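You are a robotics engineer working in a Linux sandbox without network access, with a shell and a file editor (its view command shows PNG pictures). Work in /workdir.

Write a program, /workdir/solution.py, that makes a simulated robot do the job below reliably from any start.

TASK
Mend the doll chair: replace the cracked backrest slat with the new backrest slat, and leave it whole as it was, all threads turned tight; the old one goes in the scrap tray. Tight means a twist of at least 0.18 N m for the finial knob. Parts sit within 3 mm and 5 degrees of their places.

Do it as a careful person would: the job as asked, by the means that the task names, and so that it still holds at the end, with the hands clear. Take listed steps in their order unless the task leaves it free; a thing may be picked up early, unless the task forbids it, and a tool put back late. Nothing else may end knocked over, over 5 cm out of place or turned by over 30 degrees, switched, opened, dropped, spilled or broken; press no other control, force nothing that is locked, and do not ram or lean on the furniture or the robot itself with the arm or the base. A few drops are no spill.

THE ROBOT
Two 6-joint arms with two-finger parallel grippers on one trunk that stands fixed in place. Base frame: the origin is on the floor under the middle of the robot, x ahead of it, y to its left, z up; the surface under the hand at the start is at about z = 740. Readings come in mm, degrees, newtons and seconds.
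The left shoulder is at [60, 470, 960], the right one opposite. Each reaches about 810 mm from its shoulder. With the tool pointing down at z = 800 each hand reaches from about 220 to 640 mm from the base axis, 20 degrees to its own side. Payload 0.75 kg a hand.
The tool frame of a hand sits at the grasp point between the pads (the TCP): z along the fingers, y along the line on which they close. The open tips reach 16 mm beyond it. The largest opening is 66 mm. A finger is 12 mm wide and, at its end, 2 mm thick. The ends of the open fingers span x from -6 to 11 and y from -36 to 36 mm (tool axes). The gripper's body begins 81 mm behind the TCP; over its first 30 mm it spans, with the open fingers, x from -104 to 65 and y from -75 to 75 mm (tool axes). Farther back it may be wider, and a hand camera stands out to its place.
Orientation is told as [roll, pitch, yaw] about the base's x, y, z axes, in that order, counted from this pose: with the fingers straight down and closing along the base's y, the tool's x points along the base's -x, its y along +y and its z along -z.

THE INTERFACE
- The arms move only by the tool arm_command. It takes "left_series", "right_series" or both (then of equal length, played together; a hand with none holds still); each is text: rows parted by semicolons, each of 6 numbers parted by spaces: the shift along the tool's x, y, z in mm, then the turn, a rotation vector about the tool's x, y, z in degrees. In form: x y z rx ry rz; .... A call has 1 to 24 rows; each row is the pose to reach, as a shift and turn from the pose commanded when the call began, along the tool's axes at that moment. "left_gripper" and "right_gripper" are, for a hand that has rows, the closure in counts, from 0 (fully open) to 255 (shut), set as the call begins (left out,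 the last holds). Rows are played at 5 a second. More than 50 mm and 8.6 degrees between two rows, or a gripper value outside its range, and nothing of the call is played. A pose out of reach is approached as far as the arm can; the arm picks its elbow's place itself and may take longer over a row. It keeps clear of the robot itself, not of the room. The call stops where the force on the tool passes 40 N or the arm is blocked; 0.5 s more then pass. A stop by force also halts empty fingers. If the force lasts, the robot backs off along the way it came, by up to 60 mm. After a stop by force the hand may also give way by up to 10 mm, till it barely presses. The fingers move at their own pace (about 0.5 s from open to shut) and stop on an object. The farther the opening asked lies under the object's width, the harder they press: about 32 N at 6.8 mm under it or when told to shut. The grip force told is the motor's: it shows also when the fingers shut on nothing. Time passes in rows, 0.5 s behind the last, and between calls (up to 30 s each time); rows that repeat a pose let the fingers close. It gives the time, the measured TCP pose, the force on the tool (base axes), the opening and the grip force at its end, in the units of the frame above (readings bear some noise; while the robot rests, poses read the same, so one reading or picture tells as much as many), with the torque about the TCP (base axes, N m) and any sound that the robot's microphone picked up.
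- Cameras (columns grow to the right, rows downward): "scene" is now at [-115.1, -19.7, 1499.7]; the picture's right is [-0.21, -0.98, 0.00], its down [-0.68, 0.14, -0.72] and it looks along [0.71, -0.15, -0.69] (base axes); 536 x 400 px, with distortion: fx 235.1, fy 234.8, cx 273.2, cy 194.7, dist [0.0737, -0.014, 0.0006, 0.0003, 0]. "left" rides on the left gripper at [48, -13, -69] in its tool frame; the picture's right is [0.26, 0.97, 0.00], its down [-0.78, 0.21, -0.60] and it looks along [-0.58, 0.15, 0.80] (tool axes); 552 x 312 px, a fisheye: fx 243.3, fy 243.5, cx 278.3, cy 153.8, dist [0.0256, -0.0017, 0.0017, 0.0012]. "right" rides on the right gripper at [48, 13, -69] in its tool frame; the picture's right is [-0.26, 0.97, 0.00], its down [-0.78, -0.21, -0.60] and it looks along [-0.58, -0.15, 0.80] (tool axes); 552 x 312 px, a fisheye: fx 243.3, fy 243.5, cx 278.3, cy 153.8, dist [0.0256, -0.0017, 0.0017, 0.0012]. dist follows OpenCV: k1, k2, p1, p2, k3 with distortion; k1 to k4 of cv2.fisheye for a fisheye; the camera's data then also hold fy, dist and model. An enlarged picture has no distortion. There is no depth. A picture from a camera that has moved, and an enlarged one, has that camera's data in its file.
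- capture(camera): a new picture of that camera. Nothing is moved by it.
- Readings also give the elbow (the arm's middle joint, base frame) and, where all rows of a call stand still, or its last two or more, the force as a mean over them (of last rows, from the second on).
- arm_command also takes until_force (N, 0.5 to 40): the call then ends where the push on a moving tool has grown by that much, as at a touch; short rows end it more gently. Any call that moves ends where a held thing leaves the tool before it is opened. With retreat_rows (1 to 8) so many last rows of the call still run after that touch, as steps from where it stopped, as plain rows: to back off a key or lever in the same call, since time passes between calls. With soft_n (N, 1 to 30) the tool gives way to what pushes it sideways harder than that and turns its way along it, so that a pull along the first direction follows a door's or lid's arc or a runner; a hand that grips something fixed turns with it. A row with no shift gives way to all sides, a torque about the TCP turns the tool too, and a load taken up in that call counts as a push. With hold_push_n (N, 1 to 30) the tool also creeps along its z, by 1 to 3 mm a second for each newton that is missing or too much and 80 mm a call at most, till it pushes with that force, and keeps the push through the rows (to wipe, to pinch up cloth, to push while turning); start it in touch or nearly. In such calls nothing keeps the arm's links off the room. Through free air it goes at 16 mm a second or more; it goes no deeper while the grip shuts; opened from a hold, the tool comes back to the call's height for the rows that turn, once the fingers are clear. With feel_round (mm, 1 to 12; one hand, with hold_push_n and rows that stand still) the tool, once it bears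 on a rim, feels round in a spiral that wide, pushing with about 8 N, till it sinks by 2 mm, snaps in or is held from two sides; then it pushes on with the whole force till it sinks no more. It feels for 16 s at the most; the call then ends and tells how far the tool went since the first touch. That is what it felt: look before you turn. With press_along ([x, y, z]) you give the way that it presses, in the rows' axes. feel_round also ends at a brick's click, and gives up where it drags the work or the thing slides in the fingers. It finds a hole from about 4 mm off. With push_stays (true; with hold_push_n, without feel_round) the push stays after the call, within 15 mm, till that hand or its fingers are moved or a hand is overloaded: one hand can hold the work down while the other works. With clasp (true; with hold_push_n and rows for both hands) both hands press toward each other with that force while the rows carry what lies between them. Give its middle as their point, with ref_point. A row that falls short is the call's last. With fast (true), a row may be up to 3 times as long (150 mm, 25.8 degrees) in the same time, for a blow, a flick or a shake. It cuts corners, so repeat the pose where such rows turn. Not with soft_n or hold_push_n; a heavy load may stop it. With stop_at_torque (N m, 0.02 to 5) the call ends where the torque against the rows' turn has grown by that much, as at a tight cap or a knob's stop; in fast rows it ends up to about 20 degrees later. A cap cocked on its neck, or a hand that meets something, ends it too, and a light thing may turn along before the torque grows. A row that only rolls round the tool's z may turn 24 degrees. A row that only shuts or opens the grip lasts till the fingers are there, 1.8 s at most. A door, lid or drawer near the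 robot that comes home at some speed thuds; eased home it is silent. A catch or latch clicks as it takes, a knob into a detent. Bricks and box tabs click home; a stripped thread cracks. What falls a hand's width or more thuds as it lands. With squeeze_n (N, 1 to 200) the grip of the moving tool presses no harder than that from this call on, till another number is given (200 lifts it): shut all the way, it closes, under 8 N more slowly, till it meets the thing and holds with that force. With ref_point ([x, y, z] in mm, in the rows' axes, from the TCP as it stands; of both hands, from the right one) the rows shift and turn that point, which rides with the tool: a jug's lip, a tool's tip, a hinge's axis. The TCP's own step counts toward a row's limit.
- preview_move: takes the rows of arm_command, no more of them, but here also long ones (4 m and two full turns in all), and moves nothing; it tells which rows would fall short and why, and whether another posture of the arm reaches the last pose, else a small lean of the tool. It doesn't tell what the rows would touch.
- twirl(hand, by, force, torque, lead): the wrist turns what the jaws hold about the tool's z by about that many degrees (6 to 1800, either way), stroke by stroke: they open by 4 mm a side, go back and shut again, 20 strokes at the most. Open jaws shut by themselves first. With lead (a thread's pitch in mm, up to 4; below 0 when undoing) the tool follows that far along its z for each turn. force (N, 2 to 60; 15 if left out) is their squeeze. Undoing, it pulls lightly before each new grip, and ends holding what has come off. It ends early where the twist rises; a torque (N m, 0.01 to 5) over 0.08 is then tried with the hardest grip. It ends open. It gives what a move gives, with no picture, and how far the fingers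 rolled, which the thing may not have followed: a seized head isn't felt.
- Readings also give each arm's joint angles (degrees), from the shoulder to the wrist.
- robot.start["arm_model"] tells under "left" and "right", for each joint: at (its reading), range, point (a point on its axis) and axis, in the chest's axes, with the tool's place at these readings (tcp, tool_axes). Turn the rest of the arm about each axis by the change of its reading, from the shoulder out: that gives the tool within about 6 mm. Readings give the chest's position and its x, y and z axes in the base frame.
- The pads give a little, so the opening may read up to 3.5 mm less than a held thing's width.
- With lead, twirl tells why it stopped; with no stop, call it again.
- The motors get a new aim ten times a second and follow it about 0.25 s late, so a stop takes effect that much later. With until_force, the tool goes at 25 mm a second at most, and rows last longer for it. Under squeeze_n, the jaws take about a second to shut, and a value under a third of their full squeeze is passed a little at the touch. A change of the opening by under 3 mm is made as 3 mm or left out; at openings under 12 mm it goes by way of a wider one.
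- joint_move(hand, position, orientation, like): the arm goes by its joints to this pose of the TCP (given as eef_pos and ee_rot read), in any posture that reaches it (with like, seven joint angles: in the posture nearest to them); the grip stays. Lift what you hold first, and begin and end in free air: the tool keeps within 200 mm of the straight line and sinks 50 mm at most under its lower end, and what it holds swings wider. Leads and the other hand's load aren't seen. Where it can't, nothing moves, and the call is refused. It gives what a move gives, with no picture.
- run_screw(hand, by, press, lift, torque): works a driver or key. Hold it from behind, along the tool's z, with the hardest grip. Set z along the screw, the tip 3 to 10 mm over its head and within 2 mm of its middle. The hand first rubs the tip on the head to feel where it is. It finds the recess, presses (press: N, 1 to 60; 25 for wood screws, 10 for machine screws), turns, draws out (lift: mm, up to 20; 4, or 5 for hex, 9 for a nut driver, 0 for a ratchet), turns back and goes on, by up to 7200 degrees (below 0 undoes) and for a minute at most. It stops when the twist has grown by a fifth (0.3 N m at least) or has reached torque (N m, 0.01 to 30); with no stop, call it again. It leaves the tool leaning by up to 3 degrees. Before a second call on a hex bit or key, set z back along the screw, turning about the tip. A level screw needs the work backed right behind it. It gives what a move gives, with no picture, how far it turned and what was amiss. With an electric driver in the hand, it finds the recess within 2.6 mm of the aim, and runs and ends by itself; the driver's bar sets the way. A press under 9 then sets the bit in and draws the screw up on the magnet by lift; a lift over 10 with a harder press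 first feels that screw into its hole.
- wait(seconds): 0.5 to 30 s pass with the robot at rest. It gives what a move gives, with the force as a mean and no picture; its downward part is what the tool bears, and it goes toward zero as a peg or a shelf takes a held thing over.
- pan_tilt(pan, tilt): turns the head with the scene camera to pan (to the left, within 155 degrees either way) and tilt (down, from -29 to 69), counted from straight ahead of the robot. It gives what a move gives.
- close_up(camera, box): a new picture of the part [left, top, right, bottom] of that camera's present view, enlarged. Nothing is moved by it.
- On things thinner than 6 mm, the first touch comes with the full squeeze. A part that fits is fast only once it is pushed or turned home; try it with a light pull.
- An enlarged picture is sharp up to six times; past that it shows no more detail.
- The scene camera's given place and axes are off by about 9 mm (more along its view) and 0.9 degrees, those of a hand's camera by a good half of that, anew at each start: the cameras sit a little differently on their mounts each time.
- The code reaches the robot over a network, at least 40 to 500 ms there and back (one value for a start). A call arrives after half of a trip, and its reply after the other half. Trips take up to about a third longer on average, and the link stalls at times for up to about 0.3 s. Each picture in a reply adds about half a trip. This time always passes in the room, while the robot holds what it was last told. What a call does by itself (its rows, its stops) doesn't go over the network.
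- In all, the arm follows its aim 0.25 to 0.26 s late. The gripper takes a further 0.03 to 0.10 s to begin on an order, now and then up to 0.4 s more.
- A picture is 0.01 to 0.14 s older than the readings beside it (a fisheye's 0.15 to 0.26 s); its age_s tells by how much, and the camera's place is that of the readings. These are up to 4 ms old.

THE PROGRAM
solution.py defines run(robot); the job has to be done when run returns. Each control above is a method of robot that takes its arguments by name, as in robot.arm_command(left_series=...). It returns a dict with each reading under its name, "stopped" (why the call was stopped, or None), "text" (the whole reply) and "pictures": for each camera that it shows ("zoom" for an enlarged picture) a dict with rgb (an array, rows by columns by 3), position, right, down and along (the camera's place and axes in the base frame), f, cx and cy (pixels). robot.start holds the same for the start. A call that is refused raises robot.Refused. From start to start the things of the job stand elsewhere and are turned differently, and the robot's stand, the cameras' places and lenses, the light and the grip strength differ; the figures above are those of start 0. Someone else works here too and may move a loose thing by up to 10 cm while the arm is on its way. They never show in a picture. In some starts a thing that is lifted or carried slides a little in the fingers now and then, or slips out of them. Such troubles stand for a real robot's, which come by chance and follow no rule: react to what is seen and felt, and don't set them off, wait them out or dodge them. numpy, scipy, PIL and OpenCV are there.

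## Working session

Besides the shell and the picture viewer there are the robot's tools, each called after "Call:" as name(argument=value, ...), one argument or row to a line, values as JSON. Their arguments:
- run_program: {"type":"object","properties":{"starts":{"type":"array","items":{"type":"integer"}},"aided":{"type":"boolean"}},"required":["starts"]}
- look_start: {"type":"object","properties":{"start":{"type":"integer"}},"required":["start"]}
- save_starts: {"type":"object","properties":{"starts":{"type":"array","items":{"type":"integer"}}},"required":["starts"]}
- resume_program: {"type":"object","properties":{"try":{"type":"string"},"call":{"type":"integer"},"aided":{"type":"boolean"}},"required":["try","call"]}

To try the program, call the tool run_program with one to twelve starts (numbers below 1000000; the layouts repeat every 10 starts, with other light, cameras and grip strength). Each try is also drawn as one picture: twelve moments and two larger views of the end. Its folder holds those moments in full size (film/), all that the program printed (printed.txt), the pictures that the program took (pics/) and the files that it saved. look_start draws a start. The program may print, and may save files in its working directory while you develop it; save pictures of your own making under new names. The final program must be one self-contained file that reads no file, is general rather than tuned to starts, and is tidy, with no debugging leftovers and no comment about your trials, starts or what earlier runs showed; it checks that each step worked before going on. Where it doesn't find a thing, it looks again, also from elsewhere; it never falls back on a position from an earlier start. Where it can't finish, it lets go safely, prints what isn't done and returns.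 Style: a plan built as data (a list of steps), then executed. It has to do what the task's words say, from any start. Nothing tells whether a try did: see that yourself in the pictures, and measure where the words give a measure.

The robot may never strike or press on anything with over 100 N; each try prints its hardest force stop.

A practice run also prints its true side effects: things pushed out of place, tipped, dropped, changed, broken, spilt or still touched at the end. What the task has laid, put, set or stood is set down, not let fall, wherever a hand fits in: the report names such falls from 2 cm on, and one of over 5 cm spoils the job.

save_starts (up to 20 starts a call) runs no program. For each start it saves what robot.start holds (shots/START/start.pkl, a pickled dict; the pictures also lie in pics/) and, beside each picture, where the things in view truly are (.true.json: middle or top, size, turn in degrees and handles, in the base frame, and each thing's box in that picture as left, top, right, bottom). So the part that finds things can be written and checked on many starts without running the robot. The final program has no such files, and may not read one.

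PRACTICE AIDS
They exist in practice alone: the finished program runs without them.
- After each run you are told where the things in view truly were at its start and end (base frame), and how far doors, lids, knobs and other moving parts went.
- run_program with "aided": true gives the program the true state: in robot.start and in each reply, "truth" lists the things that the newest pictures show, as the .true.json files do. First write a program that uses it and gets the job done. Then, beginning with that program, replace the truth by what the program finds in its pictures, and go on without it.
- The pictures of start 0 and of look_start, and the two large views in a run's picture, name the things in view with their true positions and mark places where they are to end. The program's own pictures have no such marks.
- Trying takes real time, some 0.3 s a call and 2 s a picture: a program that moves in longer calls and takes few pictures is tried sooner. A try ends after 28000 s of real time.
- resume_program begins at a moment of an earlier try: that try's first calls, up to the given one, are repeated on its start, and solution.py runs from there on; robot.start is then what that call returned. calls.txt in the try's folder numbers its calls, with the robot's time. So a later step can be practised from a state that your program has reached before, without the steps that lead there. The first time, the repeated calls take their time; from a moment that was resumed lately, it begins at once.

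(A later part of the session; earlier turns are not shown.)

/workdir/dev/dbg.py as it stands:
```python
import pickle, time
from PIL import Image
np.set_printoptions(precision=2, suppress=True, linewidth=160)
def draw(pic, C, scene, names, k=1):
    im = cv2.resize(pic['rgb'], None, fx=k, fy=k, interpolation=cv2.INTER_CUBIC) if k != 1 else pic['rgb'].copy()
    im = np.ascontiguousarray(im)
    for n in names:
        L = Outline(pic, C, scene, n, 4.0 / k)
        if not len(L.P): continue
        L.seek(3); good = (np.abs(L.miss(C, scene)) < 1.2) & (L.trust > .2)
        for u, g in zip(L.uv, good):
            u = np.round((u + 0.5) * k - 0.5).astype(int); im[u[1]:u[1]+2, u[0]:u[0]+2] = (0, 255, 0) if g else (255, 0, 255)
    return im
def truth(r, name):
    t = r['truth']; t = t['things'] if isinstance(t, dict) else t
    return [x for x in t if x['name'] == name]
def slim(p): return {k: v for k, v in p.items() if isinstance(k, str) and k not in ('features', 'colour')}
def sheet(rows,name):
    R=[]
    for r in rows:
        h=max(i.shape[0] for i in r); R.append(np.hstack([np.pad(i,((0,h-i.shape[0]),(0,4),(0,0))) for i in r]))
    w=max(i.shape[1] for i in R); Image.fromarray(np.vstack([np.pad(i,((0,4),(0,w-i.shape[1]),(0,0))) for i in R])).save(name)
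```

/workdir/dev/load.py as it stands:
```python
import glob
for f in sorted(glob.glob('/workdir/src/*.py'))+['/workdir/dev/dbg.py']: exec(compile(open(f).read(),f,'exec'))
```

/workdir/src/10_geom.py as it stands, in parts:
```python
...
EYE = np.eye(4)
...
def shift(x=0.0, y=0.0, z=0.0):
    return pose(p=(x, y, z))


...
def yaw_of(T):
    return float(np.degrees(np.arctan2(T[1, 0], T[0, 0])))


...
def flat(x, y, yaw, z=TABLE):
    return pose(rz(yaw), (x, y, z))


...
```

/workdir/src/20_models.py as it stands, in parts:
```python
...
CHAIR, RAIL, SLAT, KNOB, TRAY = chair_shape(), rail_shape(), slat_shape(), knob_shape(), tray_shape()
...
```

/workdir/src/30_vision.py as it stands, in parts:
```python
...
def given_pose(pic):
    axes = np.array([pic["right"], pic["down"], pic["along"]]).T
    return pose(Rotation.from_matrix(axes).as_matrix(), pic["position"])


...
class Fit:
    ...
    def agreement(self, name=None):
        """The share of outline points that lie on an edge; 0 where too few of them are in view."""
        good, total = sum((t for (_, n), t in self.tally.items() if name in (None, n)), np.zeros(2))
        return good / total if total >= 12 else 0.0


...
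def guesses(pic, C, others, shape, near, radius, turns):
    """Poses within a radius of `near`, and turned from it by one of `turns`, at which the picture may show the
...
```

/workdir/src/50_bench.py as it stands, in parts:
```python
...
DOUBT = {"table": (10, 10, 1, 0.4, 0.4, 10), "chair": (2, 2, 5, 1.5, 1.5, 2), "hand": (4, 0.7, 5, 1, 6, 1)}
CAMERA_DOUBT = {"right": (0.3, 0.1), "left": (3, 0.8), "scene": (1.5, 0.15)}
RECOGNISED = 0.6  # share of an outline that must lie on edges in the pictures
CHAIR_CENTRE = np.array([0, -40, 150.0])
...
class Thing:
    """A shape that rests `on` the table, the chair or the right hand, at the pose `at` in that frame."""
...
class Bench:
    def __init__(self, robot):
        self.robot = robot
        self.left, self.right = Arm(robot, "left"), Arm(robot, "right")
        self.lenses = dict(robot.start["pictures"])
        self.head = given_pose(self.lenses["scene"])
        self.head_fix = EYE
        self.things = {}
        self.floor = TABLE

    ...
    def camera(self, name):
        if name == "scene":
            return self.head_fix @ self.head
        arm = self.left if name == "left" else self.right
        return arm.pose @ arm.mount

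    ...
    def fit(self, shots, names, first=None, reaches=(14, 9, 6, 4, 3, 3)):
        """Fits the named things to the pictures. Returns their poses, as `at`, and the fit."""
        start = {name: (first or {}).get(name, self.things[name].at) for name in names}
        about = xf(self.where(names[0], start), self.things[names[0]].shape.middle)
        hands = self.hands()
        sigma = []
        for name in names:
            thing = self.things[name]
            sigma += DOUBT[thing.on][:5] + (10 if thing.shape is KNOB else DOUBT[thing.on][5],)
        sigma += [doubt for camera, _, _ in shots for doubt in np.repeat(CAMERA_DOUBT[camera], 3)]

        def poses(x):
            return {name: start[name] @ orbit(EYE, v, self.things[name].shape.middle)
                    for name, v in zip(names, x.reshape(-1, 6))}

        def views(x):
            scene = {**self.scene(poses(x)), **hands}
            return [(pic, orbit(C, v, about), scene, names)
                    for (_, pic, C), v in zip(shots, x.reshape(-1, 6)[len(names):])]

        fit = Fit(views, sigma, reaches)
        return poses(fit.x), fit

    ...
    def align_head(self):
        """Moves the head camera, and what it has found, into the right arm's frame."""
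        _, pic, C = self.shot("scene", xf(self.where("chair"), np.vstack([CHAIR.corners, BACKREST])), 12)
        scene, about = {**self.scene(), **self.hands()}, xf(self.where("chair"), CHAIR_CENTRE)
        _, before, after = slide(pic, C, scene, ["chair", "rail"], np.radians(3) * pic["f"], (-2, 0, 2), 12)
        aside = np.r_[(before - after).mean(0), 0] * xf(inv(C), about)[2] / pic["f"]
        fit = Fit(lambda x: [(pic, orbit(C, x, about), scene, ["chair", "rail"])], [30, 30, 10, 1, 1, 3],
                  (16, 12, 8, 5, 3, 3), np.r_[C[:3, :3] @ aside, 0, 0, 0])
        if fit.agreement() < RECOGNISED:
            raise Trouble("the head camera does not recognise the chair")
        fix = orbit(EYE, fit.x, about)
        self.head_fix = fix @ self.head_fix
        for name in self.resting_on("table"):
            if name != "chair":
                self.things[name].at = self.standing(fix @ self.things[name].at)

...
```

View /workdir/pics/s.png

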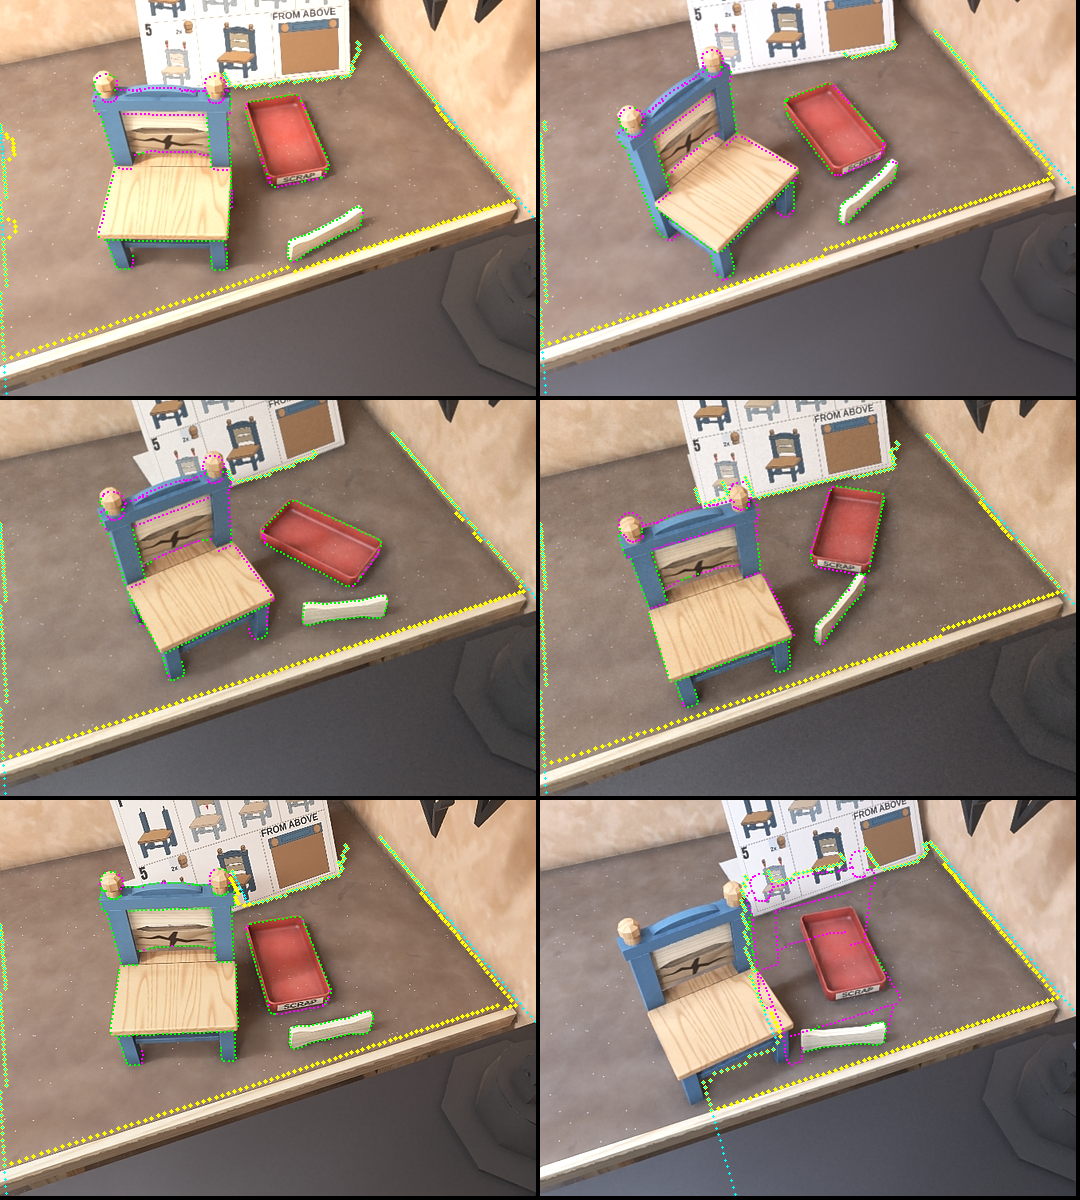

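```bash
cd /workdir && python3 - <<'E'
s=open('src/50_bench.py').read()
s=s.replace('CAMERA_DOUBT = {"right": (0.3, 0.1), "left": (3, 0.8), "scene": (1.5, 0.15)}\n','')
s=s.replace("        self.head_fix = EYE\n","        self.head_fix = EYE\n        self.camera_doubt = {\"right\": (0.3, 0.1), \"left\": (3, 0.8), \"scene\": (10, 0.9)}\n")
s=s.replace("CAMERA_DOUBT[camera]","self.camera_doubt[camera]")
s=s.replace("        self.head_fix = fix @ self.head_fix\n","        self.head_fix, self.camera_doubt[\"scene\"] = fix @ self.head_fix, (2, 0.2)\n")
open('src/50_bench.py','w').write(s)
E
cat > dev/f2.py <<'E'
exec(open('/workdir/dev/load.py').read())
import types
for s in (10,12,19):
    lens,z,t=pickle.load(open(f'runs/021_start{s}/area.pkl','rb'))
    st=pickle.load(open(f'shots/{s}/start.pkl','rb'))
    b=Bench(types.SimpleNamespace(start=st)); b.head=given_pose(z); b.hands=lambda:{}
    shot=('scene',z,b.camera('scene')); mid=flat(430,-250,-90)
    b.things['chair']=Thing(CHAIR,'table',mid)
    for n,sh,at in (('rail',RAIL,shift(z=221)),('k0',KNOB,shift(75,0,241)),('k1',KNOB,shift(-75,0,241)),('u',SLAT,shift(z=174)),('l',SLAT,shift(z=128))): b.things[n]=Thing(sh,'chair',at)
    tt=[x for x in t if x['name']=='crest rail'][0]; print(tt)
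    for g in guesses(z,shot[2],{},CHAIR,mid,380,np.arange(-180,180,10)):
        at,fit=b.fit([shot],['chair'],{'chair':g},[8,6,5,4,3,3]); print(g[:2,3],round(yaw_of(g)),round(fit.agreement(),2),at['chair'][:3,3],round(yaw_of(at['chair']),1),fit.x[6:])
# tray dimensions
P=[]
for s in (10,11,12,13,18,19):
    lens,z,t=pickle.load(open(f'runs/021_start{s}/area.pkl','rb'))
    tt=[x for x in t if x['name']=='scrap tray'][0]; P.append((z,flat(*tt['centre'][:2],tt['yaw']+90)))
S=pickle.load(open('runs/017_start6/state_upper.pkl','rb'))['shots']
r=[cv2.resize(z['rgb'][60:200,230:390],None,fx=3,fy=3,interpolation=cv2.INTER_CUBIC) for z,_ in P[:3]]
sheet([r],'pics/s.png')
E
python3 dev/f2.py
```

```text
{'name': 'crest rail', 'centre': [457.0, -103.0, 977.0], 'size': [188.0, 28.0, 32.0], 'yaw': -111.0, 'tilt': 0, 'foot_top_z': [961.0, 992.0]}
[457.15 -90.08] -110 0.86 [455.57 -92.32 740.09] -110.5 [ 1.47  1.88 -8.   -0.46  0.22  0.  ]
[459.86 -94.54] -110 0.86 [456.94 -94.55 740.09] -110.5 [ 2.81 -0.35 -7.93 -0.46  0.22  0.  ]
[442.89 -89.17] 80 0.59 [454.51 -89.32 739.98] 74.3 [-10.21   6.48   4.29  -0.21  -0.05   0.05]
[435.58 -84.17] 70 0.4 [435.35 -90.13 740.  ] 76.9 [-1.95 -1.35 -0.   -0.19  0.03 -0.06]
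[ 381.84 -156.24] 160 0.42 [ 384.18 -152.11  740.03] 161.9 [-0.25 -4.75 -7.61 -0.18  0.12 -0.02]
[ 379.32 -146.14] 160 0.44 [ 382.72 -147.    740.03] 162.0 [-1.25  0.24 -8.44 -0.21  0.15 -0.02]
[432.27 -86.23] 70 0.59 [447.57 -93.01 739.99] 73.9 [-16.68   2.71   2.96  -0.19  -0.05  -0.03]
[439.69 -98.04] 90 0.45 [453.64 -94.26 740.  ] 86.1 [-13.77   0.57  -1.36  -0.03   0.07   0.05]
{'name': 'crest rail', 'centre': [450.0, -92.0, 977.0], 'size': [188.0, 28.0, 32.0], 'yaw': -80.0, 'tilt': 0, 'foot_top_z': [961.0, 992.0]}
[ 455.4  -104.07] -80 0.98 [ 452.92 -103.11  740.24] -79.9 [  2.68  -0.92 -13.79   0.17   0.51  -0.  ]
[ 464.22 -103.46] -80 0.98 [ 457.34 -102.81  740.25] -79.9 [  7.08  -0.61 -13.84   0.17   0.51  -0.  ]
[ 469.33 -106.24] -90 0.98 [459.43 -98.72 740.25] -80.0 [  9.15   3.54 -13.84   0.18   0.51  -0.08]
[ 467.25 -109.1 ] -90 0.98 [ 458.38 -100.15  740.25] -80.0 [  8.11   2.11 -13.84   0.18   0.51  -0.08]
[ 463.03 -111.6 ] -80 0.98 [ 456.74 -106.88  740.25] -79.9 [  6.49  -4.68 -13.85   0.17   0.51  -0.  ]
[443.47 -97.76] 90 0.47 [ 447.75 -105.29  740.09] 99.5 [ -3.32  -3.13 -12.37   0.13   0.19  -0.08]
[441.02 -94.18] 80 0.45 [450.11 -97.47 740.02] 79.0 [-8.96  4.25  0.68  0.21 -0.16  0.01]
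[390.74 -37.03] 10 0.36 [391.56 -38.89 740.06] 10.3 [-1.1   1.8  -6.23  0.02 -0.03 -0.  ]
{'name': 'crest rail', 'centre': [428.0, -56.0, 977.0], 'size': [188.0, 28.0, 32.0], 'yaw': -80.0, 'tilt': 0, 'foot_top_z': [961.0, 992.0]}
[425.93 -63.95] -80 0.91 [430.61 -64.79 739.87] -80.8 [-4.44 -0.18 16.11  0.28  0.2   0.01]
[429.01 -72.34] -90 0.91 [431.69 -63.53 739.87] -80.9 [-3.39  1.18 16.14  0.29  0.2  -0.07]
[391.82 -59.7 ] 90 0.11 [392.97 -54.97 740.  ] 87.3 [-1.07 -1.7   0.01  0.04 -0.    0.02]
[394.27  79.47] -80 0.29 [401.58  81.03 739.87] -80.9 [-7.14 -2.6  12.78  0.13  0.01  0.01]
[339.54 -10.65] 20 0.32 [346.97 -11.35 740.09] 15.1 [ -2.19   2.27 -13.34   0.2   -0.01   0.04]
[ 451.66 -215.67] -80 0.25 [ 454.82 -215.01  739.87] -81.1 [-2.92 -2.09 13.28  0.44  0.08  0.01]
[356.3    2.67] 10 0.39 [357.56  -0.69 740.08] 9.3 [ -0.21   3.45 -12.11   0.08   0.75   0.01]
[385.85 -65.7 ] 80 0.19 [381.1  -72.34 740.01] 85.6 [ 3.98  0.4  -1.53  0.16  0.03 -0.05]
```

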